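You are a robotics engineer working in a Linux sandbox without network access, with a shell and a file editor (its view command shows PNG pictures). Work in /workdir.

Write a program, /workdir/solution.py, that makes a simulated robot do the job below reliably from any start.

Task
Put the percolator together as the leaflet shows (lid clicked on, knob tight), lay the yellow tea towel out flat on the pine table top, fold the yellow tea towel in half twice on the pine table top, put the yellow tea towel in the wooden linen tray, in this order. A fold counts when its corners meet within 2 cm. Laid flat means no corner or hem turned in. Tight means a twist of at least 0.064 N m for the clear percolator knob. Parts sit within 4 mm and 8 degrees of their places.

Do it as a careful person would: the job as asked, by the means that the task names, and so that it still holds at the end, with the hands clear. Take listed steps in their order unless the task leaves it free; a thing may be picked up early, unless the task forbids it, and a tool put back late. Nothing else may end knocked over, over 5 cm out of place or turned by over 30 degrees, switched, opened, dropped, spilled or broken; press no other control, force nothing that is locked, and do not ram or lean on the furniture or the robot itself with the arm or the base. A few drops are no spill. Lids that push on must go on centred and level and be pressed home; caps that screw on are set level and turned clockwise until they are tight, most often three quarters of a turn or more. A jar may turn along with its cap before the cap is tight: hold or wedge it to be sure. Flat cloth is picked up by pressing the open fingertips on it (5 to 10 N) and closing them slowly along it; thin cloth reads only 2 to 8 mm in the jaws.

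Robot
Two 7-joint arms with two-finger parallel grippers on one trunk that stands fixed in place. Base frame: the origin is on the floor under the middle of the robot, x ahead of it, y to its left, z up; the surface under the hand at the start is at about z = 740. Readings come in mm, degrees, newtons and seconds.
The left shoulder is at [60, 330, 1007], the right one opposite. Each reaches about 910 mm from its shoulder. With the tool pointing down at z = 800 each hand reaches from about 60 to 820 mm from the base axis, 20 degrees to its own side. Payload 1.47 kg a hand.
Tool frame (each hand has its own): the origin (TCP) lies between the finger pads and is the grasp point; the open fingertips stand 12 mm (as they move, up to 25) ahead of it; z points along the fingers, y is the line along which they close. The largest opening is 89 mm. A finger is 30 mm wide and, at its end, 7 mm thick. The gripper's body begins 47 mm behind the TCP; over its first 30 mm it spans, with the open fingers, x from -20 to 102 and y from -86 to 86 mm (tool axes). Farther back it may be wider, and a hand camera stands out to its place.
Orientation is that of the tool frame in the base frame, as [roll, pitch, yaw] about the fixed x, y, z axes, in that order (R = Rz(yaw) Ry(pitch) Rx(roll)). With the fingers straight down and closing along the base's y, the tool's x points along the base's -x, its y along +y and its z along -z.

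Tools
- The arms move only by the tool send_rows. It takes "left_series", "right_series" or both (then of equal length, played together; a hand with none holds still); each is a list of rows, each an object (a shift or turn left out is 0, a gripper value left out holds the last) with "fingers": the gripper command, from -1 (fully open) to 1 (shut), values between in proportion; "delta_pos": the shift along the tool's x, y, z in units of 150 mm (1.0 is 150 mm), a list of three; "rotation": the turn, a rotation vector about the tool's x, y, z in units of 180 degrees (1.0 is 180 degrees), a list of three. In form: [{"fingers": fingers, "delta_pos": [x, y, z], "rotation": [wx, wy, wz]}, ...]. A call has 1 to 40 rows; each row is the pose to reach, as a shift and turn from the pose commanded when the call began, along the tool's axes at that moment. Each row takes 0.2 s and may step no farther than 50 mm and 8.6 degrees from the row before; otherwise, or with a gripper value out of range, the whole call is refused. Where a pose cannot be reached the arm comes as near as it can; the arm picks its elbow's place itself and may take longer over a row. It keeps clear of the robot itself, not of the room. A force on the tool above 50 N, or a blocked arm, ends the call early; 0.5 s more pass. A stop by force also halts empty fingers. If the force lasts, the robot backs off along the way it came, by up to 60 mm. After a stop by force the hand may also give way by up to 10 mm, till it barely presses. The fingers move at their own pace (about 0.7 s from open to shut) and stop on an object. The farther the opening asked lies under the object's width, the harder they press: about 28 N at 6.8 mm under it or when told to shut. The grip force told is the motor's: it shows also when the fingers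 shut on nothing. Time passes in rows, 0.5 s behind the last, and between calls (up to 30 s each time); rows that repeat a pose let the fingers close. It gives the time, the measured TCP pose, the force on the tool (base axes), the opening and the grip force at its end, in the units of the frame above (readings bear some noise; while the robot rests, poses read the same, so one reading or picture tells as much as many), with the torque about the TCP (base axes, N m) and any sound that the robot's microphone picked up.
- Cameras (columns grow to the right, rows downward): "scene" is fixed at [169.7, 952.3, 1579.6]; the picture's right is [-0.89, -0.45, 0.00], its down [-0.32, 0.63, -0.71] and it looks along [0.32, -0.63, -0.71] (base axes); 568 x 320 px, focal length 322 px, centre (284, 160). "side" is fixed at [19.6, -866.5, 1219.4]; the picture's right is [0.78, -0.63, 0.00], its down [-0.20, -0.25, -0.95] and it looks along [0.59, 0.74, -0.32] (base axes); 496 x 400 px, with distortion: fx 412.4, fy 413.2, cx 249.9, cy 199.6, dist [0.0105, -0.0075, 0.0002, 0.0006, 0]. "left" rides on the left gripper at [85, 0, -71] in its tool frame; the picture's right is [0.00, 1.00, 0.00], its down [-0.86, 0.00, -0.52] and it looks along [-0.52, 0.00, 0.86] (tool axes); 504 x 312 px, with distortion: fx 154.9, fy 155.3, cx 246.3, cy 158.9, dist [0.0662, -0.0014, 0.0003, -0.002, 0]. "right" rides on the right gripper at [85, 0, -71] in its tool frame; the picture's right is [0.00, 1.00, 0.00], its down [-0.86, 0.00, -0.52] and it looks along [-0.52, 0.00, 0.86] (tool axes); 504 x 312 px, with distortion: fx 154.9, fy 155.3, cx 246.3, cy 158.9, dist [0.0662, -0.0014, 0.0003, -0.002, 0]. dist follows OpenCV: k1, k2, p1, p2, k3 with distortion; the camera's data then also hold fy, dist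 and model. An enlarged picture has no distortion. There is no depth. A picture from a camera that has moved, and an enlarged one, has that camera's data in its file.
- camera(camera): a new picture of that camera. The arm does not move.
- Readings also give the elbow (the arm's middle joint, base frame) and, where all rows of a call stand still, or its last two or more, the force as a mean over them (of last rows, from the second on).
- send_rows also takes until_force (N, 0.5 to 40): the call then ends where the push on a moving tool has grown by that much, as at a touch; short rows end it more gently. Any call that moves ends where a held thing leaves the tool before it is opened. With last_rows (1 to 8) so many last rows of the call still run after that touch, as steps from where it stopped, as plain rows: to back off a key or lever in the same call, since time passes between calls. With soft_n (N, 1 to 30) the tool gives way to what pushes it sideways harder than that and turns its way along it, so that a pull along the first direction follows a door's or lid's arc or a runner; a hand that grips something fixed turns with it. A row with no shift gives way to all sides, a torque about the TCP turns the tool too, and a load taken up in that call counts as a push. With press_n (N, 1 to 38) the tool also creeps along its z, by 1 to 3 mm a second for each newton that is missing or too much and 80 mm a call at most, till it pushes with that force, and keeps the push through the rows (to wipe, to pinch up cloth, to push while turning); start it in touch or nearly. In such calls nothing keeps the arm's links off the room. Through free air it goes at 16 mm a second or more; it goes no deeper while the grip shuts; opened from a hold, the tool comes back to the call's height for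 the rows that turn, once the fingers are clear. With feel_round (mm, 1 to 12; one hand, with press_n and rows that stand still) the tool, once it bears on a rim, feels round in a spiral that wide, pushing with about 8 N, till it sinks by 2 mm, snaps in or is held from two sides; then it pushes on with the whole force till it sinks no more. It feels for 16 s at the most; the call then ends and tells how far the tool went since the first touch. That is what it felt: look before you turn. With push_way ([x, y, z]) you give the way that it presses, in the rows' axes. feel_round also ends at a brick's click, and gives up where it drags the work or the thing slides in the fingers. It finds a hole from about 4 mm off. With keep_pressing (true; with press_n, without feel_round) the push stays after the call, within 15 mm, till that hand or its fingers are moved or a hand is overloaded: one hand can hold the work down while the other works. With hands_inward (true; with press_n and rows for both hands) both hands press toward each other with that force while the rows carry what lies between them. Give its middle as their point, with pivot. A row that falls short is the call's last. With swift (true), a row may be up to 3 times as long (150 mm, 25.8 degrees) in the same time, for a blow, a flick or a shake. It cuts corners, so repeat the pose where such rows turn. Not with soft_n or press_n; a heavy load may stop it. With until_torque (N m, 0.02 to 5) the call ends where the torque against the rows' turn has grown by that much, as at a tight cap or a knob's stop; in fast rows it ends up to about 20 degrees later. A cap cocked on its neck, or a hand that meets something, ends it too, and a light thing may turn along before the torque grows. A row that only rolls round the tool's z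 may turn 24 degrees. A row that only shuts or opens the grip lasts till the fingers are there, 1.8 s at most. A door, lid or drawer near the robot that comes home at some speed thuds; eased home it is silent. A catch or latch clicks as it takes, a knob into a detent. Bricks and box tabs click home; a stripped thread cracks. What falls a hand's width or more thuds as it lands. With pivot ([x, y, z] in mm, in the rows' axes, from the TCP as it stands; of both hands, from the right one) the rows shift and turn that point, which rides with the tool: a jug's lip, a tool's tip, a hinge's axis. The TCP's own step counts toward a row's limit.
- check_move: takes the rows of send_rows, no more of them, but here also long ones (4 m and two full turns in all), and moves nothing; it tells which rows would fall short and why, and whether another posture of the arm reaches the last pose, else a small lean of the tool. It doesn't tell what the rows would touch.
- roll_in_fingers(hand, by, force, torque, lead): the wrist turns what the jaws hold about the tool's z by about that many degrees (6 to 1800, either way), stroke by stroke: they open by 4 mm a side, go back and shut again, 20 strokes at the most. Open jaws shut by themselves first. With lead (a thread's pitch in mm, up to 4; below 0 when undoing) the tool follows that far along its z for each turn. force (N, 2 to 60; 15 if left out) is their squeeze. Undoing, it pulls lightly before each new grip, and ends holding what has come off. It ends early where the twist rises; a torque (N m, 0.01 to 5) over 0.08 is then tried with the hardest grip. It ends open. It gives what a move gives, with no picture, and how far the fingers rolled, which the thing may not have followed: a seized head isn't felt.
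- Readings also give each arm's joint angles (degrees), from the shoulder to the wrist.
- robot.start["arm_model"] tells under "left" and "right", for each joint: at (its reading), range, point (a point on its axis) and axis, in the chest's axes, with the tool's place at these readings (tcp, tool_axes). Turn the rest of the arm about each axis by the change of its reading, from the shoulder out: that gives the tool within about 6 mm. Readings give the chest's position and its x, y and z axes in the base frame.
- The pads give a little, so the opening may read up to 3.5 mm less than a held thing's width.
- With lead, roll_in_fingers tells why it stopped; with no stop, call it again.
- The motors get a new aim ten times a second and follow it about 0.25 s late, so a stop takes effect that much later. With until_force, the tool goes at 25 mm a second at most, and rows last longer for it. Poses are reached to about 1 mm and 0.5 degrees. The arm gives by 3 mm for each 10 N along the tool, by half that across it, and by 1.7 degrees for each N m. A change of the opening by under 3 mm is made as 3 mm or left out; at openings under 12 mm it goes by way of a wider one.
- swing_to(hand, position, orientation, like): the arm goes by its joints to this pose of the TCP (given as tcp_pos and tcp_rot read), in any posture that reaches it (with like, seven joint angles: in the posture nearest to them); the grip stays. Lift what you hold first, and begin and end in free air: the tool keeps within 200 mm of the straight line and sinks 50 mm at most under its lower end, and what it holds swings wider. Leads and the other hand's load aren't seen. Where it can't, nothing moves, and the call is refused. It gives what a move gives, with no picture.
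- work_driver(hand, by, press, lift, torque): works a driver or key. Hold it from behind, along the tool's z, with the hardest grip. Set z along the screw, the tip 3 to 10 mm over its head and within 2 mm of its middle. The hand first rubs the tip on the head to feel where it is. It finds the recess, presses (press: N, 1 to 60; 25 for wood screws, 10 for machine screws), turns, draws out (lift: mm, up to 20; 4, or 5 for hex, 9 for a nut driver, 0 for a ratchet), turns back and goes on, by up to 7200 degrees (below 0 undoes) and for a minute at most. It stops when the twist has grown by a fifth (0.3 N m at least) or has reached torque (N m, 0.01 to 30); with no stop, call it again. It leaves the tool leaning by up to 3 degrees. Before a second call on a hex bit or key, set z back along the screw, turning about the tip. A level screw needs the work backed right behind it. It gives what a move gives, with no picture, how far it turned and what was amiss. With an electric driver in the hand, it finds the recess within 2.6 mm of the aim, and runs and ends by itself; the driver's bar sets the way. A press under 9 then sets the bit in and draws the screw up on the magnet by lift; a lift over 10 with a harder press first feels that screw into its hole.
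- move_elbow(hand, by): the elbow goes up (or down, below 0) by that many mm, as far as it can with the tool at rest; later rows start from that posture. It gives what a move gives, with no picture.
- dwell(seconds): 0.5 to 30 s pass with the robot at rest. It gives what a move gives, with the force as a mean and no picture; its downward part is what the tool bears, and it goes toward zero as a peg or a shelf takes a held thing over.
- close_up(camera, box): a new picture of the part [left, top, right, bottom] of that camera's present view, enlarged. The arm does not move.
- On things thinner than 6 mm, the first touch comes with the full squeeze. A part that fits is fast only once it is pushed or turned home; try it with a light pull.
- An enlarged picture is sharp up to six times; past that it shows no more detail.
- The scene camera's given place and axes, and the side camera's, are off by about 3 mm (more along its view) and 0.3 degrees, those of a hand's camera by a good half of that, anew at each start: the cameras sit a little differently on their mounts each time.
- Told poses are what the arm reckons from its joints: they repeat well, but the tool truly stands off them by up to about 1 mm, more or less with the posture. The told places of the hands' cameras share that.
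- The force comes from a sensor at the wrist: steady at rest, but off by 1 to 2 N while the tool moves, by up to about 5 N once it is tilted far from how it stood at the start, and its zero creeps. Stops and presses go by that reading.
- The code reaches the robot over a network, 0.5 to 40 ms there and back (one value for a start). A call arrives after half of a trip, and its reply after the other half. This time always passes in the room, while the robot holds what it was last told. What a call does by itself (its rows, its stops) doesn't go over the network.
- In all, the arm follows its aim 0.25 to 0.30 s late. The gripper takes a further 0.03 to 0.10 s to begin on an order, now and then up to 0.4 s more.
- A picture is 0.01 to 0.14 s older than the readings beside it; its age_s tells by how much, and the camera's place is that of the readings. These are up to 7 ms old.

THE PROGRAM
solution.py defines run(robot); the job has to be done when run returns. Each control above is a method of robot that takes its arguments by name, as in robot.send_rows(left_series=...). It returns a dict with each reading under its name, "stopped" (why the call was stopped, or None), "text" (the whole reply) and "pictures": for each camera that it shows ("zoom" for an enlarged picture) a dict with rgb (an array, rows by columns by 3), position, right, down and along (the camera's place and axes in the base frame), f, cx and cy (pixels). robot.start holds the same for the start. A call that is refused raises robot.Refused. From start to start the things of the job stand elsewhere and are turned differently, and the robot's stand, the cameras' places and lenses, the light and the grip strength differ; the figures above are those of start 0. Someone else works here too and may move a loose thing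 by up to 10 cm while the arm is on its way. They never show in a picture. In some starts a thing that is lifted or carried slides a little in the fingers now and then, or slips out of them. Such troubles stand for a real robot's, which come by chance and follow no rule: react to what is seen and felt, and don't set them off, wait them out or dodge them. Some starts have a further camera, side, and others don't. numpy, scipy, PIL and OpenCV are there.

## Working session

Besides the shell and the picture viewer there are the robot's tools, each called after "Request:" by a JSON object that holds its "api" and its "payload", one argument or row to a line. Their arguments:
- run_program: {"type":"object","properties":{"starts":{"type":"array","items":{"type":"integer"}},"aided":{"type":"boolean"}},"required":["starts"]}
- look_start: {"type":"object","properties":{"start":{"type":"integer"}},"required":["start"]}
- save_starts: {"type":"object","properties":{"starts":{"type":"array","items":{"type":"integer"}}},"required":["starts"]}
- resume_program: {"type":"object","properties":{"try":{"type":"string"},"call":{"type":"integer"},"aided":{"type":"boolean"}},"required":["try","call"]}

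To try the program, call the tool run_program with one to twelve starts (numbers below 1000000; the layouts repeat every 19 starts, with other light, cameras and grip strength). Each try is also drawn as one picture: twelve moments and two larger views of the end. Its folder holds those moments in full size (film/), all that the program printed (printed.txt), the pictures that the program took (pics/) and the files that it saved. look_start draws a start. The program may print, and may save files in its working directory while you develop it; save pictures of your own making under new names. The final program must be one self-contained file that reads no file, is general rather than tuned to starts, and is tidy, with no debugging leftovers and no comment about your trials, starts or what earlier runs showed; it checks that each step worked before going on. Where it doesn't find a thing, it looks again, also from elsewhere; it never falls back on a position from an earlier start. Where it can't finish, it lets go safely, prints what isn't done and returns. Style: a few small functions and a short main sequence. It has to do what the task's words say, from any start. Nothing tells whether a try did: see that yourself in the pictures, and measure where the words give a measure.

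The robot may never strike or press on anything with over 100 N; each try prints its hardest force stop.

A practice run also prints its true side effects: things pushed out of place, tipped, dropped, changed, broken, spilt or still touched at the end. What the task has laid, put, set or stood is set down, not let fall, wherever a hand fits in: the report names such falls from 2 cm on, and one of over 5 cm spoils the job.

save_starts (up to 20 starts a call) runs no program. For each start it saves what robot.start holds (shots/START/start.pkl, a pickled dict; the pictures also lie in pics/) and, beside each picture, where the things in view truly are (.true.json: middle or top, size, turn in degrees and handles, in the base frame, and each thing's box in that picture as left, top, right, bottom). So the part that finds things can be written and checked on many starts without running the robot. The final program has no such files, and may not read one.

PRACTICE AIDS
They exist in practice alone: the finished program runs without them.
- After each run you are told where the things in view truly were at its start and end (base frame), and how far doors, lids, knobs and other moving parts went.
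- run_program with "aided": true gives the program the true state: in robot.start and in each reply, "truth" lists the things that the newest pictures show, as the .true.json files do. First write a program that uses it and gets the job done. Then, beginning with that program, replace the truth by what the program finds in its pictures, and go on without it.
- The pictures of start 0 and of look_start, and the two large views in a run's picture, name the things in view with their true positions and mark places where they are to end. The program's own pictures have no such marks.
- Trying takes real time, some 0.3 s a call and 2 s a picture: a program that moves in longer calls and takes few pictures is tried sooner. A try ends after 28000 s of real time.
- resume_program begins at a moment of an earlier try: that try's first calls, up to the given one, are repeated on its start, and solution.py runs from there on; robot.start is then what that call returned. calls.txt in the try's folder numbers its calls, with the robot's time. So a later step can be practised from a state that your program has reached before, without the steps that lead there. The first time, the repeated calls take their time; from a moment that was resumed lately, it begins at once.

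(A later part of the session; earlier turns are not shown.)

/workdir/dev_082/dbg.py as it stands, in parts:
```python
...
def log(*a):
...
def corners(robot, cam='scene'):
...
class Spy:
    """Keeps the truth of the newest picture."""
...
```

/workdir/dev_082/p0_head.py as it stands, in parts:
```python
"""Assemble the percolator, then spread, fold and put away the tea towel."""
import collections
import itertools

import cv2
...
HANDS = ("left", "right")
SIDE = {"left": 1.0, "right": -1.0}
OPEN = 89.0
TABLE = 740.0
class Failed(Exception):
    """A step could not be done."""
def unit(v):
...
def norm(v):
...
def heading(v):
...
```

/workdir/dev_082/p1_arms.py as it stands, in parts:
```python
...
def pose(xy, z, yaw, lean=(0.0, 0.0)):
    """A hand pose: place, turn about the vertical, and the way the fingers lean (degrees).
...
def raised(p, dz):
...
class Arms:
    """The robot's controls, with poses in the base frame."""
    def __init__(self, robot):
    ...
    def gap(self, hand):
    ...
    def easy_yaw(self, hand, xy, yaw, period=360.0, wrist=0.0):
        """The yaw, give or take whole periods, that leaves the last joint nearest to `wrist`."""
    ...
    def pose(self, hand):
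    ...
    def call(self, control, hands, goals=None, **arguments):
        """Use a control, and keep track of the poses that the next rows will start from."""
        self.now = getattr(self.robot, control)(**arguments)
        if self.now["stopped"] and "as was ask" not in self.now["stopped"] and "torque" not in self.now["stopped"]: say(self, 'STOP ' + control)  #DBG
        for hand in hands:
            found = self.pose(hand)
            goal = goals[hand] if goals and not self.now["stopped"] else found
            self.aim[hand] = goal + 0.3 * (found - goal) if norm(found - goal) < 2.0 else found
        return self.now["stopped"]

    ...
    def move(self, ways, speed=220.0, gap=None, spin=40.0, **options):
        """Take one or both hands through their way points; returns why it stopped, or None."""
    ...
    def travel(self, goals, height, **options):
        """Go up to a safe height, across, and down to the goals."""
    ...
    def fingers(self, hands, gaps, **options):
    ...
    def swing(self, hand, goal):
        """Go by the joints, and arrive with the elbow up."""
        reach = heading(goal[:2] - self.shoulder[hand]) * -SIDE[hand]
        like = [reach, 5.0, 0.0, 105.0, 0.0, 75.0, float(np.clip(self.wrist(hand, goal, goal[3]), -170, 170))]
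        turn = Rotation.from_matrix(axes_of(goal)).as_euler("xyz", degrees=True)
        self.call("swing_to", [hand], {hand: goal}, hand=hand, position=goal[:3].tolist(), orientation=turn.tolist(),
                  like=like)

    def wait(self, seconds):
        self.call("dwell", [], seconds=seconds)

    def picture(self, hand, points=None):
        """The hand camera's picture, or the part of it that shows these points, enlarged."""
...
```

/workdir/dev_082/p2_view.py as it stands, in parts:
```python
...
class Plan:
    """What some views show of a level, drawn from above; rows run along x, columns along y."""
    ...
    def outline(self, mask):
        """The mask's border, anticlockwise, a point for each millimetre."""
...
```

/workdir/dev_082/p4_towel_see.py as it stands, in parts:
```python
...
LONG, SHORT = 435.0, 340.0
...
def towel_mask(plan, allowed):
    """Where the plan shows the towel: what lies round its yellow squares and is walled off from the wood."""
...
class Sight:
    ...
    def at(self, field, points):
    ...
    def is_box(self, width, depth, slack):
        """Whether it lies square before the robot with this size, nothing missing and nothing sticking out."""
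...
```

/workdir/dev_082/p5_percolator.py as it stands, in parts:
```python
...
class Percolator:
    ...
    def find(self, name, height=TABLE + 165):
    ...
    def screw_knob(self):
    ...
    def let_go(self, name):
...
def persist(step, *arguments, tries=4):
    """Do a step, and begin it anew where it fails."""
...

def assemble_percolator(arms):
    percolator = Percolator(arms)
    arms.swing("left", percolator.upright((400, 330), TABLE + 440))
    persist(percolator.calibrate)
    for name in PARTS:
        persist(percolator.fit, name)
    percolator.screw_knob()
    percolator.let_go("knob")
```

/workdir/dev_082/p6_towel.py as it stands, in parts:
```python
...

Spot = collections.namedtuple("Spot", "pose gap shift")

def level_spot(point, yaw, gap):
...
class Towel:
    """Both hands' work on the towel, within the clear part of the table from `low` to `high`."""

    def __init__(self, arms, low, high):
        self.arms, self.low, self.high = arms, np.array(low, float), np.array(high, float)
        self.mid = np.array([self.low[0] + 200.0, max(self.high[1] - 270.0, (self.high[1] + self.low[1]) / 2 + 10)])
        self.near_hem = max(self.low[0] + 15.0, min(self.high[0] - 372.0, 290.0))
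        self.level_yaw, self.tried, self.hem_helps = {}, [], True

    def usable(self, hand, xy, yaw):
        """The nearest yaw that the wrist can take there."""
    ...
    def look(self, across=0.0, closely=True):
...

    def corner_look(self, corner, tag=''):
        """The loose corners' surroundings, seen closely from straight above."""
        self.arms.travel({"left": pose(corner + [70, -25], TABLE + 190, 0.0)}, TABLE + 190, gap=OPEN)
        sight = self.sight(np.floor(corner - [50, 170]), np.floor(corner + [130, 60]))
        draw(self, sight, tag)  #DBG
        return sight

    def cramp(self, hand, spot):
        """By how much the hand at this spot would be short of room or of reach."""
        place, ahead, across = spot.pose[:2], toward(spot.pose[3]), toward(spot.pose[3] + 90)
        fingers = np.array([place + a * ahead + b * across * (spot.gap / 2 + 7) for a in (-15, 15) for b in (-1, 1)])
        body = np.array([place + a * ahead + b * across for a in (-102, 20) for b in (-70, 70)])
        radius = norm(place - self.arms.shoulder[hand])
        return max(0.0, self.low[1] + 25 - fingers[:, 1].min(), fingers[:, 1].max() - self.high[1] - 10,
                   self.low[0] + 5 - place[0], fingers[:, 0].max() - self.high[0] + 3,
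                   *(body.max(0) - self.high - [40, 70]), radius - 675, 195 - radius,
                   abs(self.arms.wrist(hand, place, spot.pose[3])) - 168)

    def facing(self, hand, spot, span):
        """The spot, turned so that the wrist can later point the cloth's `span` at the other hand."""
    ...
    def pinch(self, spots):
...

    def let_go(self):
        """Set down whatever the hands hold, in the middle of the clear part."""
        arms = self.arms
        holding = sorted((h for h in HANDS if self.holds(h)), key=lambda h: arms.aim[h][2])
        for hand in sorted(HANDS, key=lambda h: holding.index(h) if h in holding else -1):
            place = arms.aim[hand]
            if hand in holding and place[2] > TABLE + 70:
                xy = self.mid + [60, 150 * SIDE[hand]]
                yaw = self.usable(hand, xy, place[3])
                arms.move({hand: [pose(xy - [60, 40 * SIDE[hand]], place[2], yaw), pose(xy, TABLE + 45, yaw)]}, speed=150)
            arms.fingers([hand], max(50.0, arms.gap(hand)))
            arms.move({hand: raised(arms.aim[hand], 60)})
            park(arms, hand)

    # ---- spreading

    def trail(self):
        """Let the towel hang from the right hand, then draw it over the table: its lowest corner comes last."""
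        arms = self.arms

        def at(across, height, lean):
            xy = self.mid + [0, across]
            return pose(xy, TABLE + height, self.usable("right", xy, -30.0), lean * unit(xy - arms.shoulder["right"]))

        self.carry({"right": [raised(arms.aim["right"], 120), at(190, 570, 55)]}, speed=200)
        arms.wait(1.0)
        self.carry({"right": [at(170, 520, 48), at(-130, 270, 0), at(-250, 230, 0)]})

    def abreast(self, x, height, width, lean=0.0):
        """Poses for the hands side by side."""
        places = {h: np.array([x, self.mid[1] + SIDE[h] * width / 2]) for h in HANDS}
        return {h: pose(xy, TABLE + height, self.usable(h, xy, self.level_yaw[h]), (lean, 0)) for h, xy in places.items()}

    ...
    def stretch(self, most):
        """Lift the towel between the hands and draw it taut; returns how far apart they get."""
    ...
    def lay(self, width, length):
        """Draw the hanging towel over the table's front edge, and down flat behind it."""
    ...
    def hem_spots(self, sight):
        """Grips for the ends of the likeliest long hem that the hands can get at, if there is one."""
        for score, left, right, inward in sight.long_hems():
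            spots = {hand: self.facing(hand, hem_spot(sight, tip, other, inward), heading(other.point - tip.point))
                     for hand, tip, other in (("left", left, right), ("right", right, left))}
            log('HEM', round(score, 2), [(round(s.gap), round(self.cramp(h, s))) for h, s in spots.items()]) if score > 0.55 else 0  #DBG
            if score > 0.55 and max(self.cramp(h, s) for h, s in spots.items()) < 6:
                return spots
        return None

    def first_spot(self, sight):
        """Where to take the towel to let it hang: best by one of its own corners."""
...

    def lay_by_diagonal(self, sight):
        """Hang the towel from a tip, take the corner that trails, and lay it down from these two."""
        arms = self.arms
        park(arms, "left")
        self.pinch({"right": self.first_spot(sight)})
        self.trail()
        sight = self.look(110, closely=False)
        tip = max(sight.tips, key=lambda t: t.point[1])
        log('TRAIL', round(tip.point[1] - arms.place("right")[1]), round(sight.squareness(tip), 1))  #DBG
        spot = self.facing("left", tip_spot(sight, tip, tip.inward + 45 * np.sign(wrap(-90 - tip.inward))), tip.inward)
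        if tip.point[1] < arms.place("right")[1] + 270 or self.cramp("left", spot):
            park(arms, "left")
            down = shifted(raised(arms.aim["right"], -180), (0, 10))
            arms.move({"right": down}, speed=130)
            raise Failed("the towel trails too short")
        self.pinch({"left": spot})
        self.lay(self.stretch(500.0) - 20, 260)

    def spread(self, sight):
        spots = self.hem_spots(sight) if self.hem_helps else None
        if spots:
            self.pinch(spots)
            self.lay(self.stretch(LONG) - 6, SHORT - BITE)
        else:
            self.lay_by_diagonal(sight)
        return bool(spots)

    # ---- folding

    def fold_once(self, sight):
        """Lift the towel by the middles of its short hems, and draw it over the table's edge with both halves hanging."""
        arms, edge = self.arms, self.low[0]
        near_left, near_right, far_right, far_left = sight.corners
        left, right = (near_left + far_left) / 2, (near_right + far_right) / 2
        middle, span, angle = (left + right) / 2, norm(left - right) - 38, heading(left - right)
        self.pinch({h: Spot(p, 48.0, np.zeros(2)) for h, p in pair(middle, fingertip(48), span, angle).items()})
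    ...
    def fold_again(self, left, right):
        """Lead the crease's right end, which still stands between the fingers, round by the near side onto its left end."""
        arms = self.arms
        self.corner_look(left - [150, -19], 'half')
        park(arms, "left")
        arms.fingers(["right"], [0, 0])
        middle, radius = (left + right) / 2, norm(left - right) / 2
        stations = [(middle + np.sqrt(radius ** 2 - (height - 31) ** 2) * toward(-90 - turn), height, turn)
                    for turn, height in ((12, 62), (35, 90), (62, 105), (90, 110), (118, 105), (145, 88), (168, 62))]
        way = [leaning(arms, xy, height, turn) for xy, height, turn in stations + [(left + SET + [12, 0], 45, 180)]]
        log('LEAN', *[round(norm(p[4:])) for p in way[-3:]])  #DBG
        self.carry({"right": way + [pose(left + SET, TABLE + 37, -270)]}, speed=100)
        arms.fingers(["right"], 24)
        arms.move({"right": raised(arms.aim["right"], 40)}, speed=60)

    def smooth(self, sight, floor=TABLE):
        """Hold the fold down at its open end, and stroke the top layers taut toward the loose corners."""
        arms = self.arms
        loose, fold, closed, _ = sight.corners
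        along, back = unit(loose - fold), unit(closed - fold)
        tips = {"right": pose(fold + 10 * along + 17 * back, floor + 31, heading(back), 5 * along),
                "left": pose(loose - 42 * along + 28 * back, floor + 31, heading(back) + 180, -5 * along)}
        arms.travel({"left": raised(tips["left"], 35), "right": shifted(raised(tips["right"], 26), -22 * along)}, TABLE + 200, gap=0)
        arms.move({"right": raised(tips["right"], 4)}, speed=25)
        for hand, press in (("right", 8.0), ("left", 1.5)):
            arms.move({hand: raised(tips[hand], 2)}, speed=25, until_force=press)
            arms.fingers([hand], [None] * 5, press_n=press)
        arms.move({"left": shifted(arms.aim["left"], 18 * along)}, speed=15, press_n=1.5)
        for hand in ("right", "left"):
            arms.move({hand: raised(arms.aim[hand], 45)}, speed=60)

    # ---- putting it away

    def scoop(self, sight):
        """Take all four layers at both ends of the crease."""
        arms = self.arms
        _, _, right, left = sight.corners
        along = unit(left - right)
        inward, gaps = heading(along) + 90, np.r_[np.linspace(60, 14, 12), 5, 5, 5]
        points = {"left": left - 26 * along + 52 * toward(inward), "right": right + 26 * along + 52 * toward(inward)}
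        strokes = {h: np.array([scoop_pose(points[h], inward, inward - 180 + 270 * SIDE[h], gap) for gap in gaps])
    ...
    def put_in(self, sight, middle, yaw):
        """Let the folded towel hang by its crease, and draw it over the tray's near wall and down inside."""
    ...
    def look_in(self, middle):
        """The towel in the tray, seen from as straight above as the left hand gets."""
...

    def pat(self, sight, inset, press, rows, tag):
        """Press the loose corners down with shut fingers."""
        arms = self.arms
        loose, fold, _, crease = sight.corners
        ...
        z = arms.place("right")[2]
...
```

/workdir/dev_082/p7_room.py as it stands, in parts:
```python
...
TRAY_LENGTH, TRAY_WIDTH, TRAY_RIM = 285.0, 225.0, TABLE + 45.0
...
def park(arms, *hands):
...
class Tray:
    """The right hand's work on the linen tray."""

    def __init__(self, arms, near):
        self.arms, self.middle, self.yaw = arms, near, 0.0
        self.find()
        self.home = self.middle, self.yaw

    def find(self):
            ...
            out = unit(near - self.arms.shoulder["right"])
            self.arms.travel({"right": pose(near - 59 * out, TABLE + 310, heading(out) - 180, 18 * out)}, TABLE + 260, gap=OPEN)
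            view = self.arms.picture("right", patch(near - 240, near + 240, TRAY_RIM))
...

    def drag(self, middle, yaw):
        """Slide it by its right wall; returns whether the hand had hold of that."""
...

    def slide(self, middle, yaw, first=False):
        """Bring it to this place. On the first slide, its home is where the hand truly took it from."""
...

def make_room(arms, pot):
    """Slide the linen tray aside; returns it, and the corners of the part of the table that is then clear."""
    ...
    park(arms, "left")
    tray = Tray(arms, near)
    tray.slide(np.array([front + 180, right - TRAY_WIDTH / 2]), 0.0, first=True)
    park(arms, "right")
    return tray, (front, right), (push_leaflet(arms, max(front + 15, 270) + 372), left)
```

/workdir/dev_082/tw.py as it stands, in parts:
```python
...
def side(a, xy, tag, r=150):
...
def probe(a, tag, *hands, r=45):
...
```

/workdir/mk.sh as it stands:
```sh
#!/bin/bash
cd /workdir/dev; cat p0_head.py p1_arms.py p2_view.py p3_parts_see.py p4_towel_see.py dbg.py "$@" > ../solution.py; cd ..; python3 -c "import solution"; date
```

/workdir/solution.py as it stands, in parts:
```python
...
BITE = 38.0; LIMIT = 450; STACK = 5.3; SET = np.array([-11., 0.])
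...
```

```bash
cd /workdir/dev; python3 - <<'E'
import re
def sub(f, a, b, n=1):
    s = open(f).read(); assert s.count(a) >= 1, (f, a); open(f, 'w').write(s.replace(a, b) if n == 0 else s.replace(a, b, n))

# ---- arms: refusals
sub('p1_arms.py', '''        self.now = getattr(self.robot, control)(**arguments)
''', '''        try:
            self.now = getattr(self.robot, control)(**arguments)
        except self.robot.Refused as refusal:
            raise Failed(f"the robot refused a move ({refusal})")
''')
sub('p1_arms.py', '''        self.call("swing_to", [hand], {hand: goal}, hand=hand, position=goal[:3].tolist(), orientation=turn.tolist(),
                  like=like)
''', '''        try:
            self.call("swing_to", [hand], {hand: goal}, hand=hand, position=goal[:3].tolist(),
                      orientation=turn.tolist(), like=like)
        except Failed:
            log('SWING REFUSED', hand, goal)  #DBG
            self.move({hand: goal})
''')
sub('p5_percolator.py', '''def assemble_percolator(arms):
    percolator''', '''def assemble_percolator(arms):
    """Returns where the pot then stands."""
    percolator''')
sub('p5_percolator.py', '''    percolator.screw_knob()
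    percolator.let_go("knob")
''', '''    persist(percolator.screw_knob, tries=2)
    percolator.let_go("knob")
    return percolator.places["lid on"]
''')

# ---- room
sub('p7_room.py', '''    def __init__(self, arms, near):
        self.arms, self.middle, self.yaw = arms, near, 0.0
        self.find()
        self.home = self.middle, self.yaw
''', '''    def __init__(self, arms, near, aside):
        self.arms, self.middle, self.yaw = arms, near, 0.0
        self.aside = aside, 0.0
        self.home = self.slide(*self.aside)
''')
s = open('p7_room.py').read()
i, j = s.index('    def slide(self, middle, yaw, first=False):'), s.index('def make_room')
s = s[:i] + '''    def slide(self, middle, yaw):
        """Bring it to this place; returns the place that the hand truly took it from."""
        holds = []
        for _ in range(6):
            self.find()
            if not any(holds):
                origin = self.middle, self.yaw
            elif not any(holds[:-1]) and norm(self.middle - middle) > 25:
                origin = origin[0] + self.middle - middle, origin[1]
            if norm(self.middle - middle) < 15 and abs(self.yaw - yaw) < 6:
                park(self.arms, "right")
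                return origin
            holds.append(self.drag(middle, yaw))
        raise Failed("the linen tray could not be slid to its place")


''' + s[j:]
open('p7_room.py', 'w').write(s)
sub('p7_room.py', '''    tray = Tray(arms, near)
    tray.slide(np.array([front + 180, right - TRAY_WIDTH / 2]), 0.0, first=True)
    park(arms, "right")
''', '''    tray = Tray(arms, near, np.array([front + 180, right - TRAY_WIDTH / 2]))
''')

# ---- towel
f = 'p6_towel.py'
sub(f, '''Spot = collections''', '''BITE = 38.0    # how much of a hem the jaws take in
STACK = 5.3    # how high four layers stand under a fingertip
Spot = collections''')
sub(f, '''    def __init__(self, arms, low, high):
        self.arms, self.low, self.high = arms, np.array(low, float), np.array(high, float)''',
'''    def __init__(self, arms, tray, low, high):
        self.arms, self.tray, self.low, self.high = arms, tray, np.array(low, float), np.array(high, float)''')
sub(f, '''        self.level_yaw, self.tried, self.hem_helps = {}, [], True''', '''        self.lane, self.level_yaw, self.tried, self.hem_helps = self.mid[1], {}, [], True''')
sub(f, 'fingers[:, 1].max() - self.high[1] - 10,', 'fingers[:, 1].max() - self.high[1] + 4,')
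s = open(f).read()
i, j = s.index('    def let_go(self):'), s.index('    # ---- spreading')
s = s[:i] + '''    def let_go(self, across=None):
        """Set down whatever the hands hold, on the clear part of the table."""
        arms = self.arms
        for hand in sorted(HANDS, key=lambda h: self.holds(h) * arms.aim[h][2]):
            place = arms.aim[hand]
            if self.holds(hand) and place[2] > TABLE + 70:
                xy = np.array([self.mid[0] + 60, self.mid[1] + 150 * SIDE[hand] if across is None else across])
                yaw = self.usable(hand, xy, place[3])
                arms.move({hand: [pose(xy - [60, 40 * SIDE[hand]], max(place[2], TABLE + 110), yaw), pose(xy, TABLE + 90, yaw)]}, speed=150)
                arms.move({hand: pose(xy, TABLE + 45, yaw)}, speed=25, until_force=5)
            arms.fingers([hand], max(50.0, arms.gap(hand)))
            arms.move({hand: raised(arms.aim[hand], 60)})
            park(arms, hand)

''' + s[j:]
s = s.replace("np.array([x, self.mid[1] + SIDE[h] * width / 2])", "np.array([x, self.lane + SIDE[h] * width / 2])")
s = s.replace('''            if score > 0.55 and max(self.cramp(h, s) for h, s in spots.items()) < 6:
                return spots
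''', '''            if score > 0.55 and max(self.cramp(h, s) for h, s in spots.items()) < 4:
                overhang = np.maximum(0.0, [norm(spots[h].pose[:2] - t.point) - 25 for h, t in zip(HANDS, (left, right))])
                self.lane = self.mid[1] + overhang @ [-0.9, 0.45]
                return spots
''')
s = s.replace('''    def lay_by_diagonal(self, sight):
        """Hang the towel from a tip, take the corner that trails, and lay it down from these two."""
        arms = self.arms
        park(arms, "left")
        self.pinch({"right": self.first_spot(sight)})
        self.trail()
''', '''    def lay_by_diagonal(self, first, lift=120.0):
        """Hang the towel from this spot, take the corner that trails, and lay it down from these two."""
        arms, self.lane = self.arms, self.mid[1]
        park(arms, "left")
        self.pinch({"right": first})
        self.trail(lift)
''')
s = s.replace('def trail(self):', 'def trail(self, lift):').replace('[raised(arms.aim["right"], 120), at(190', '[raised(arms.aim["right"], lift), at(190')
i, j = s.index('    def spread(self, sight):'), s.index('    # ---- folding')
s = s[:i] + '''    def take_out(self):
        """Draw the towel out of the linen tray."""
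        park(self.arms, "left")
        view, middle = self.tray.find(), self.tray.middle
        plan = Plan([view], middle - 175, middle + 175, TABLE + 12)
        cloth = plan.xy[towel_mask(plan, plan.seen) & (np.linalg.norm(plan.xy - middle, axis=2) < 100)]
        if len(cloth) < 2000:
            raise Failed("the towel was not found")
        spot = level_spot(middle + np.clip(cloth.mean(0) - middle, -55, 55), 0.0, 50.0)
        self.lay_by_diagonal(self.facing("right", spot._replace(pose=raised(spot.pose, 10)), 0.0), lift=300.0)

    def seek(self):
        """The towel on the table, or None if it doesn't show from any side."""
        for across in (0.0, 120.0):
            with contextlib.suppress(Failed):
                return self.look(across)

    def lies_flat(self, sight, slack):
        ends = sight.corners[:, 1]
        return sight.is_box(LONG, SHORT, slack) and self.low[1] + 20 < ends.min() and ends.max() < self.high[1] - 15

    def lay_flat(self, folded):
        """Spread it out, round after round, till it lies flat and square; returns that sight of it."""
        by_hem = False
        for count in range(30):
            try:
                sight = self.seek()
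                if sight and self.lies_flat(sight, np.interp(count, [9, 25], [12, 22])):
                    return sight
                self.hem_helps = bool(sight) and not (folded or by_hem and sight.mask.sum() < 0.68 * LONG * SHORT)
                spots = self.hem_spots(sight) if self.hem_helps else None
                folded, by_hem = False, bool(spots)
                if spots:
                    self.pinch(spots)
                    self.lay(self.stretch(LONG) - 6, SHORT - BITE)
                elif sight:
                    self.lay_by_diagonal(self.first_spot(sight))
                else:
                    self.take_out()
            except Failed as trouble:
                log('TROUBLE', trouble)  #DBG
                by_hem = False
                self.let_go()
            park(self.arms, "right", "left")
        raise Failed("the towel would not lie flat")

''' + s[j:]
s = s.replace('''        self.corner_look(left - [150, -19], 'half')
        park(arms, "left")
''', '''        outline = self.look(80).outline
        log('HALF', round(np.ptp(outline[outline[:, 1] > left[1] - 120, 0])))  #DBG
        if abs(np.ptp(outline[outline[:, 1] > left[1] - 120, 0]) - SHORT / 2) > 25:
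            raise Failed("the first fold is uneven")
        park(arms, "left")
''')
s = s.replace('''[(left + SET + [12, 0], 45, 180)]''', '''[(left + [6, 0], 45, 180)]''').replace('pose(left + SET, TABLE + 37, -270)', 'pose(left - [6, 0], TABLE + 37, -270)')
s = s.replace("def smooth(self, sight, floor=TABLE):", "def smooth(self, sight):").replace('floor + 31', 'TABLE + 31')
i = s.index('    def pat(self, sight, inset')
s = s[:i] + '''    def stow(self, sight):
        """Slide the linen tray up beside the folded towel, and lay that in."""
        arms, tray = self.arms, self.tray
        tray.slide(np.array([410.0, sight.corners[:, 1].min() - 25 - TRAY_LENGTH / 2]), 90.0)
        sight = self.checked(self.look(), 20)
        try:
            self.put_in(sight, tray.middle, tray.yaw)
        except Failed:
            self.let_go(sight.corners[:, 1].mean())
            raise
        park(arms, "right", "left")
        probe(arms, 'in')  #DBG
        self.pat(self.checked(self.look_in(tray.middle), 20), TABLE + 6)
        probe(arms, 'end')  #DBG
        self.checked(self.look_in(tray.middle), 13)
'''
s = s.replace('''    # ---- putting it away
''', '''    def pat(self, sight, floor):
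        """Press the loose corners down with shut fingers."""
        arms = self.arms
        loose, fold, _, crease = sight.corners
        along, back = unit(fold - loose), unit(crease - loose)
        for run, depth in ((14, 9), (5, -1)):
            xy = loose + run * along + depth * back
            tip = pose(xy, floor + 28, arms.easy_yaw("right", xy, heading(along), 180, wrist=-60.0))
            arms.travel({"right": raised(tip, 40)}, TABLE + 130, gap=0)
            arms.move({"right": tip}, speed=25, until_force=4)
            arms.fingers(["right"], [None] * 6, press_n=15)
            arms.move({"right": raised(tip, 40)}, speed=60)
        park(arms, "right")

    def checked(self, sight, slack):
        """The sight, if it shows the towel in quarters with nothing short and nothing sticking out."""
        park(self.arms, "left")
        if not sight.is_box(LONG / 2 + 3, SHORT / 2 + 3, slack):
            raise Failed("the folded towel's corners do not meet")
        return sight

    def fold_twice(self, sight):
        """Returns the sight of the folded towel."""
        log('FOLD1', self.arms.now['t'])  #DBG
        park(self.arms, "left")
        self.fold_again(*self.fold_once(sight))
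        probe(self.arms, 'folded')  #DBG
        self.smooth(self.checked(self.look(), 30))
        probe(self.arms, 'smoothed')  #DBG
        self.pat(self.checked(self.look(), 20), TABLE)
        probe(self.arms, 'patted')  #DBG
        self.corner_look(self.last_corner, 'patted')  #DBG
        return self.checked(self.look(), 14)

    # ---- putting it away
''')
s = s.replace('''        arms.move({"right": raised(arms.aim["right"], 40)}, speed=60)

    def smooth''', '''        arms.move({"right": raised(arms.aim["right"], 40)}, speed=60)
        self.last_corner = left - [150, -19]  #DBG
        park(arms, "right")

    def smooth''')
s = s.replace('''            arms.move({hand: raised(arms.aim[hand], 45)}, speed=60)
''', '''            arms.move({hand: raised(arms.aim[hand], 45)}, speed=60)
        park(arms, "right")
''')
i, j = s.index('    def corner_look('), s.index('    def cramp(')
s = s[:i] + ''.join(l.replace('  #DBG', '') + '  #DBG\n' for l in s[i:j].splitlines()) + s[j:]
open(f, 'w').write(s)
sub('p0_head.py', 'import collections\n', 'import collections\nimport contextlib\n')
open('p8_main.py', 'w').write('''

# ---------------------------------------------------------------- the job

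def fold_away(towel, report):
    """Lay the towel flat, fold it and put it in the tray; where the folds come out badly, begin anew."""
    for attempt in range(5):
        report("lay the towel flat")
        sight = towel.lay_flat(folded=attempt > 0)
        try:
            report("fold it twice")
            sight = towel.fold_twice(sight)
            report("put it in the linen tray")
            return towel.stow(sight)
        except Failed as trouble:
            log('TROUBLE', trouble)  #DBG
            towel.let_go()
            towel.tray.slide(*towel.tray.aside)
    raise Failed("the towel's corners would not meet")


def withdraw(arms):
    """Open the fingers and take both hands clear."""
    for hand in HANDS:
        with contextlib.suppress(Failed):
            arms.fingers([hand], min(OPEN, arms.gap(hand) + 20))
            arms.move({hand: raised(arms.aim[hand], 45)}, speed=120)
            park(arms, hand)


def run(robot):
    robot = Spy(robot)  #DBG
    steps = ["put the percolator together", "lay the towel flat", "fold it twice", "put it in the linen tray",
             "slide that tray back to its place"]
    begun = [steps[0]]
    arms = Arms(robot)
    try:
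        pot = assemble_percolator(arms)
        begun.append(steps[1])
        tray, low, high = make_room(arms, pot)
        log('ZONE', np.r_[low, high], arms.now['t'])  #DBG
        fold_away(Towel(arms, tray, low, high), begun.append)
        begun.append(steps[4])
        tray.slide(*tray.home)
        probe(arms, 'home'); log('DONE', arms.now['t'])  #DBG
    except Failed as trouble:
        withdraw(arms)
        print(f"Stopped: {trouble}. Not done: {'; '.join(steps[steps.index(begun[-1]):])}.")
''')
E
cat > ../final.sh <<'E'
#!/bin/bash
cd /workdir/dev; cat p0_head.py p1_arms.py p2_view.py p3_parts_see.py p4_towel_see.py p5_percolator.py p7_room.py p6_towel.py p8_main.py | grep -v '#DBG' | sed -E 's/except Failed as trouble:$/&/' > ../solution.py; cd ..; python3 -c "import solution"; wc -l solution.py; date
E
chmod +x ../final.sh; cd ..; ./mk.sh p5_percolator.py p7_room.py p6_towel.py tw.py p8_main.py; grep -n "class Spy" -A8 dev/dbg.py | head -3
```

```text
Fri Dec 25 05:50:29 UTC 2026
29:class Spy:
30-    """Keeps the truth of the newest picture."""
31-    def __init__(self, robot): self._r = robot; self.seen = []
```

```bash
cd /workdir; sed -i 's/    persist(percolator.screw_knob, tries=2)/    percolator.screw_knob()/' dev/p5_percolator.py; ./mk.sh p5_percolator.py p7_room.py p6_towel.py tw.py p8_main.py
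```

```text
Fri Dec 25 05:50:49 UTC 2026
```

Request:
{"api": "run_program", "payload": {
  "starts": [19,20,22,23,25,26],
  "aided": true
}}

```text
start 19: the program ran to its end; ended at 887 s after 544 calls; force stops 0; side effects: none; picture: runs/083_start19/film.png
truly, at the start (base frame, mm): percolator pot middle [642.0, 453.0, 802.0], turned -110.0 degrees; pump stem middle [478.0, 328.0, 808.0], turned -87.0 degrees; grounds basket middle [470.0, 421.0, 764.0], turned -87.0 degrees; spreader plate middle [367.0, 337.0, 750.0], turned -87.0 degrees; percolator lid middle [365.0, 462.0, 756.0], turned -87.0 degrees; clear percolator knob middle [468.0, 510.0, 758.0], turned -87.0 degrees; yellow tea towel middle [495.0, 66.0, 764.0], its own corners [[411.0, -12.0, 741.0], [472.0, 118.0, 741.0], [432.0, 136.0, 741.0], [576.0, -43.0, 741.0]], 21% lying open; pine table top top [670.0, 98.0, 740.0], turned 90.0 degrees; linen box top [506.0, -154.0, 746.0], turned -92.0 degrees; wooden linen tray middle [506.0, -154.0, 762.0], turned -92.0 degrees; draining tray middle [415.0, 415.0, 746.0], turned -87.0 degrees; percolator leaflet middle [770.0, 98.0, 873.0], turned -90.0 degrees
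truly, at the end (base frame, mm): percolator pot middle [651.0, 454.0, 802.0], turned -119.0 degrees; pump stem middle [655.0, 462.0, 808.0], turned -82.0 degrees; grounds basket middle [655.0, 462.0, 834.0], turned -96.0 degrees; spreader plate middle [655.0, 462.0, 860.0], turned -85.0 degrees; percolator lid middle [655.0, 462.0, 872.0], turned -104.0 degrees; clear percolator knob middle [655.0, 462.0, 887.0], turned 72.0 degrees; yellow tea towel middle [510.0, -164.0, 749.0], its own corners [[612.0, -84.0, 754.0], [606.0, -73.0, 747.0], [617.0, -83.0, 749.0], [613.0, -88.0, 750.0]], 26% lying open; pine table top top [670.0, 98.0, 740.0], turned 90.0 degrees; linen box top [506.0, -156.0, 746.0], turned -89.0 degrees; draining tray middle [415.0, 415.0, 746.0], turned -87.0 degrees; ginger tin middle [435.0, -636.0, 778.0], turned -95.0 degrees; nutmeg tin middle [515.0, -635.0, 778.0], turned -84.0 degrees; paprika tin middle [440.0, -730.0, 778.0], turned -86.0 degrees

start 20: the program ran to its end; ended at 1750 s after 1034 calls; force stops 0; side effects: none; picture: runs/083_start20/film.png
truly, at the start (base frame, mm): percolator pot middle [595.0, 433.0, 802.0], turned -15.0 degrees; pump stem middle [396.0, 312.0, 808.0], turned -94.0 degrees; grounds basket middle [398.0, 405.0, 764.0], turned -94.0 degrees; spreader plate middle [287.0, 333.0, 750.0], turned -94.0 degrees; percolator lid middle [298.0, 458.0, 756.0], turned -94.0 degrees; clear percolator knob middle [407.0, 493.0, 758.0], turned -94.0 degrees; yellow tea towel middle [445.0, 68.0, 768.0], its own corners [[354.0, 24.0, 741.0], [444.0, 117.0, 741.0], [386.0, 158.0, 741.0], [504.0, -56.0, 741.0]], 21% lying open; linen box top [448.0, -255.0, 746.0], turned -82.0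 degrees; percolator leaflet middle [660.0, 111.0, 873.0], turned -95.0 degrees; wooden linen tray middle [448.0, -255.0, 762.0], turned -82.0 degrees; draining tray middle [343.0, 405.0, 746.0], turned -94.0 degrees
truly, at the end (base frame, mm): percolator pot middle [608.0, 430.0, 802.0], turned -39.0 degrees; pump stem middle [601.0, 435.0, 808.0], turned -98.0 degrees; grounds basket middle [601.0, 435.0, 834.0], turned -117.0 degrees; spreader plate middle [601.0, 435.0, 860.0], turned -107.0 degrees; percolator lid middle [601.0, 436.0, 872.0], turned -134.0 degrees; clear percolator knob middle [601.0, 436.0, 887.0], turned 50.0 degrees; yellow tea towel middle [441.0, -249.0, 749.0], its own corners [[520.0, -146.0, 747.0], [509.0, -144.0, 760.0], [517.0, -144.0, 750.0], [521.0, -144.0, 749.0]], 26% lying open; pine table top top [620.0, 98.0, 740.0], turned 90.0 degrees; linen box top [438.0, -255.0, 746.0], turned -81.0 degrees; draining tray middle [343.0, 405.0, 746.0], turned -94.0 degrees; ginger tin middle [385.0, -635.0, 778.0], turned -95.0 degrees; nutmeg tin middle [465.0, -635.0, 778.0], turned -84.0 degrees; wooden linen tray middle [438.0, -255.0, 762.0], turned -81.0 degrees; paprika tin middle [390.0, -730.0, 778.0], turned -86.0 degrees; moving label middle [605.0, -615.0, 815.0], turned -90.0 degrees; oregano tin middle [470.0, -730.0, 778.0], turned -93.0 degrees

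start 22: the program ran to its end; ended at 814 s after 508 calls; force stops 0; side effects: none; picture: runs/083_start22/film.png
truly, at the start (base frame, mm): percolator pot middle [641.0, 378.0, 802.0], turned 130.0 degrees; pump stem middle [479.0, 236.0, 808.0], turned -80.0 degrees; grounds basket middle [460.0, 328.0, 764.0], turned -80.0 degrees; spreader plate middle [368.0, 232.0, 750.0], turned -80.0 degrees; percolator lid middle [350.0, 356.0, 756.0], turned -80.0 degrees; clear percolator knob middle [448.0, 416.0, 758.0], turned -80.0 degrees; yellow tea towel middle [508.0, -11.0, 766.0], its own corners [[423.0, -80.0, 741.0], [499.0, 39.0, 741.0], [454.0, 68.0, 761.0], [606.0, -95.0, 741.0]], 20% lying open; pine table top top [670.0, -2.0, 740.0], turned 90.0 degrees; linen box top [453.0, -307.0, 746.0], turned -97.0 degrees; draining tray middle [406.0, 315.0, 746.0], turned -80.0 degrees; wooden linen tray middle [453.0, -307.0, 762.0], turned -97.0 degrees
truly, at the end (base frame, mm): percolator pot middle [664.0, 373.0, 802.0], turned 98.0 degrees; pump stem middle [665.0, 363.0, 808.0], turned -95.0 degrees; grounds basket middle [666.0, 363.0, 834.0], turned -107.0 degrees; spreader plate middle [666.0, 362.0, 860.0], turned -91.0 degrees; percolator lid middle [665.0, 363.0, 872.0], turned -113.0 degrees; clear percolator knob middle [665.0, 363.0, 887.0], turned 66.0 degrees; yellow tea towel middle [455.0, -323.0, 750.0], its own corners [[566.0, -256.0, 753.0], [563.0, -252.0, 747.0], [568.0, -254.0, 748.0], [565.0, -261.0, 752.0]], 26% lying open; pine table top top [670.0, -2.0, 740.0], turned 90.0 degrees; linen box top [452.0, -306.0, 746.0], turned -97.0 degrees; draining tray middle [406.0, 315.0, 746.0], turned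 -80.0 degrees; wooden linen tray middle [452.0, -306.0, 762.0], turned -97.0 degrees; ginger tin middle [435.0, -735.0, 778.0], turned -95.0 degrees

start 23: the program ran to its end; ended at 1179 s after 718 calls; force stops 0; side effects: none; picture: runs/083_start23/film.png
truly, at the start (base frame, mm): percolator pot middle [597.0, 314.0, 802.0], turned -53.0 degrees; pump stem middle [441.0, 218.0, 808.0], turned -92.0 degrees; grounds basket middle [442.0, 311.0, 764.0], turned -92.0 degrees; spreader plate middle [332.0, 238.0, 750.0], turned -92.0 degrees; percolator lid middle [341.0, 362.0, 756.0], turned -92.0 degrees; clear percolator knob middle [448.0, 400.0, 758.0], turned -92.0 degrees; yellow tea towel middle [431.0, -59.0, 765.0], its own corners [[345.0, -129.0, 741.0], [420.0, 2.0, 741.0], [378.0, 32.0, 744.0], [528.0, -143.0, 741.0]], 20% lying open; pine table top top [670.0, -2.0, 740.0], turned 90.0 degrees; linen box top [485.0, -324.0, 746.0], turned -85.0 degrees; draining tray middle [387.0, 311.0, 746.0], turned -92.0 degrees; wooden linen tray middle [485.0, -324.0, 762.0], turned -85.0 degrees
truly, at the end (base frame, mm): percolator pot middle [609.0, 312.0, 802.0], turned -74.0 degrees; pump stem middle [606.0, 322.0, 808.0], turned -102.0 degrees; grounds basket middle [606.0, 322.0, 834.0], turned -110.0 degrees; spreader plate middle [607.0, 322.0, 860.0], turned -95.0 degrees; percolator lid middle [606.0, 322.0, 872.0], turned -122.0 degrees; clear percolator knob middle [606.0, 322.0, 887.0], turned 58.0 degrees; yellow tea towel middle [493.0, -336.0, 750.0], its own corners [[589.0, -248.0, 747.0], [586.0, -249.0, 750.0], [593.0, -251.0, 749.0], [591.0, -252.0, 748.0]], 26% lying open; pine table top top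 [670.0, -2.0, 740.0], turned 90.0 degrees; linen box top [485.0, -322.0, 746.0], turned -85.0 degrees; draining tray middle [387.0, 311.0, 746.0], turned -92.0 degrees; wooden linen tray middle [485.0, -322.0, 762.0], turned -85.0 degrees; ginger tin middle [435.0, -735.0, 778.0], turned -95.0 degrees

start 25: the program ran to its end; ended at 813 s after 491 calls; force stops 0; side effects: none; picture: runs/083_start25/film.png
truly, at the start (base frame, mm): percolator pot middle [581.0, 331.0, 802.0], turned 137.0 degrees; pump stem middle [401.0, 176.0, 808.0], turned -89.0 degrees; grounds basket middle [397.0, 269.0, 764.0], turned -89.0 degrees; spreader plate middle [291.0, 190.0, 750.0], turned -89.0 degrees; percolator lid middle [294.0, 315.0, 756.0], turned -89.0 degrees; clear percolator knob middle [400.0, 358.0, 758.0], turned -89.0 degrees; yellow tea towel middle [452.0, -98.0, 767.0], its own corners [[369.0, -162.0, 741.0], [423.0, -44.0, 741.0], [389.0, -29.0, 741.0], [539.0, -188.0, 741.0]], 20% lying open; pine table top top [620.0, -52.0, 740.0], turned 90.0 degrees; linen box top [396.0, -347.0, 746.0], turned -86.0 degrees; draining tray middle [343.0, 265.0, 746.0], turned -89.0 degrees; percolator leaflet middle [687.0, -55.0, 873.0], turned -92.0 degrees
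truly, at the end (base frame, mm): percolator pot middle [594.0, 326.0, 802.0], turned 125.0 degrees; pump stem middle [600.0, 318.0, 808.0], turned -77.0 degrees; grounds basket middle [600.0, 318.0, 834.0], turned -91.0 degrees; spreader plate middle [600.0, 318.0, 860.0], turned -69.0 degrees; percolator lid middle [600.0, 318.0, 872.0], turned -91.0 degrees; clear percolator knob middle [600.0, 318.0, 887.0], turned 76.0 degrees; yellow tea towel middle [403.0, -362.0, 749.0], its own corners [[504.0, -277.0, 755.0], [503.0, -276.0, 748.0], [504.0, -277.0, 747.0], [496.0, -277.0, 756.0]], 26% lying open; pine table top top [620.0, -52.0, 740.0], turned 90.0 degrees; linen box top [402.0, -347.0, 746.0], turned -86.0 degrees; wooden linen tray middle [402.0, -347.0, 762.0], turned -86.0 degrees; draining tray middle [342.0, 265.0, 746.0], turned -89.0 degrees; swivel spout middle [650.0, 505.0, 792.0], turned -90.0 degrees; nylon bearing ring middle [555.0, 605.0, 744.0], turned -90.0 degrees

start 26: the program ran to its end; ended at 923 s after 556 calls; force stops 0; side effects: none; picture: runs/083_start26/film.png
truly, at the start (base frame, mm): percolator pot middle [583.0, 285.0, 802.0], turned 156.0 degrees; pump stem middle [394.0, 192.0, 808.0], turned -94.0 degrees; grounds basket middle [398.0, 285.0, 764.0], turned -94.0 degrees; spreader plate middle [286.0, 215.0, 750.0], turned -94.0 degrees; percolator lid middle [299.0, 340.0, 756.0], turned -94.0 degrees; clear percolator knob middle [408.0, 374.0, 758.0], turned -94.0 degrees; yellow tea towel middle [450.0, -7.0, 768.0], its own corners [[366.0, -70.0, 741.0], [448.0, 29.0, 741.0], [395.0, 70.0, 741.0], [527.0, -123.0, 741.0]], 20% lying open; pine table top top [620.0, -2.0, 740.0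], turned 90.0 degrees; linen box top [400.0, -338.0, 746.0], turned -98.0 degrees; draining tray middle [343.0, 286.0, 746.0], turned -94.0 degrees; wooden linen tray middle [400.0, -338.0, 762.0], turned -98.0 degrees; percolator leaflet middle [697.0, -20.0, 873.0], turned -93.0 degrees
truly, at the end (base frame, mm): percolator pot middle [601.0, 271.0, 802.0], turned 119.0 degrees; pump stem middle [607.0, 263.0, 808.0], turned -114.0 degrees; grounds basket middle [607.0, 263.0, 834.0], turned -125.0 degrees; spreader plate middle [607.0, 262.0, 860.0], turned -114.0 degrees; percolator lid middle [606.0, 263.0, 872.0], turned -139.0 degrees; clear percolator knob middle [606.0, 263.0, 887.0], turned 30.0 degrees; yellow tea towel middle [399.0, -344.0, 750.0], its own corners [[511.0, -276.0, 759.0], [510.0, -280.0, 747.0], [515.0, -280.0, 749.0], [509.0, -277.0, 749.0]], 26% lying open; pine table top top [620.0, -2.0, 740.0], turned 90.0 degrees; linen box top [398.0, -341.0, 746.0], turned -98.0 degrees; wooden linen tray middle [398.0, -341.0, 762.0], turned -98.0 degrees; draining tray middle [343.0, 286.0, 746.0], turned -94.0 degrees; ginger tin middle [385.0, -735.0, 778.0], turned -95.0 degrees; nutmeg tin middle [465.0, -735.0, 778.0], turned -84.0 degrees; swivel spout middle [650.0, 555.0, 792.0], turned -90.0 degrees
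```

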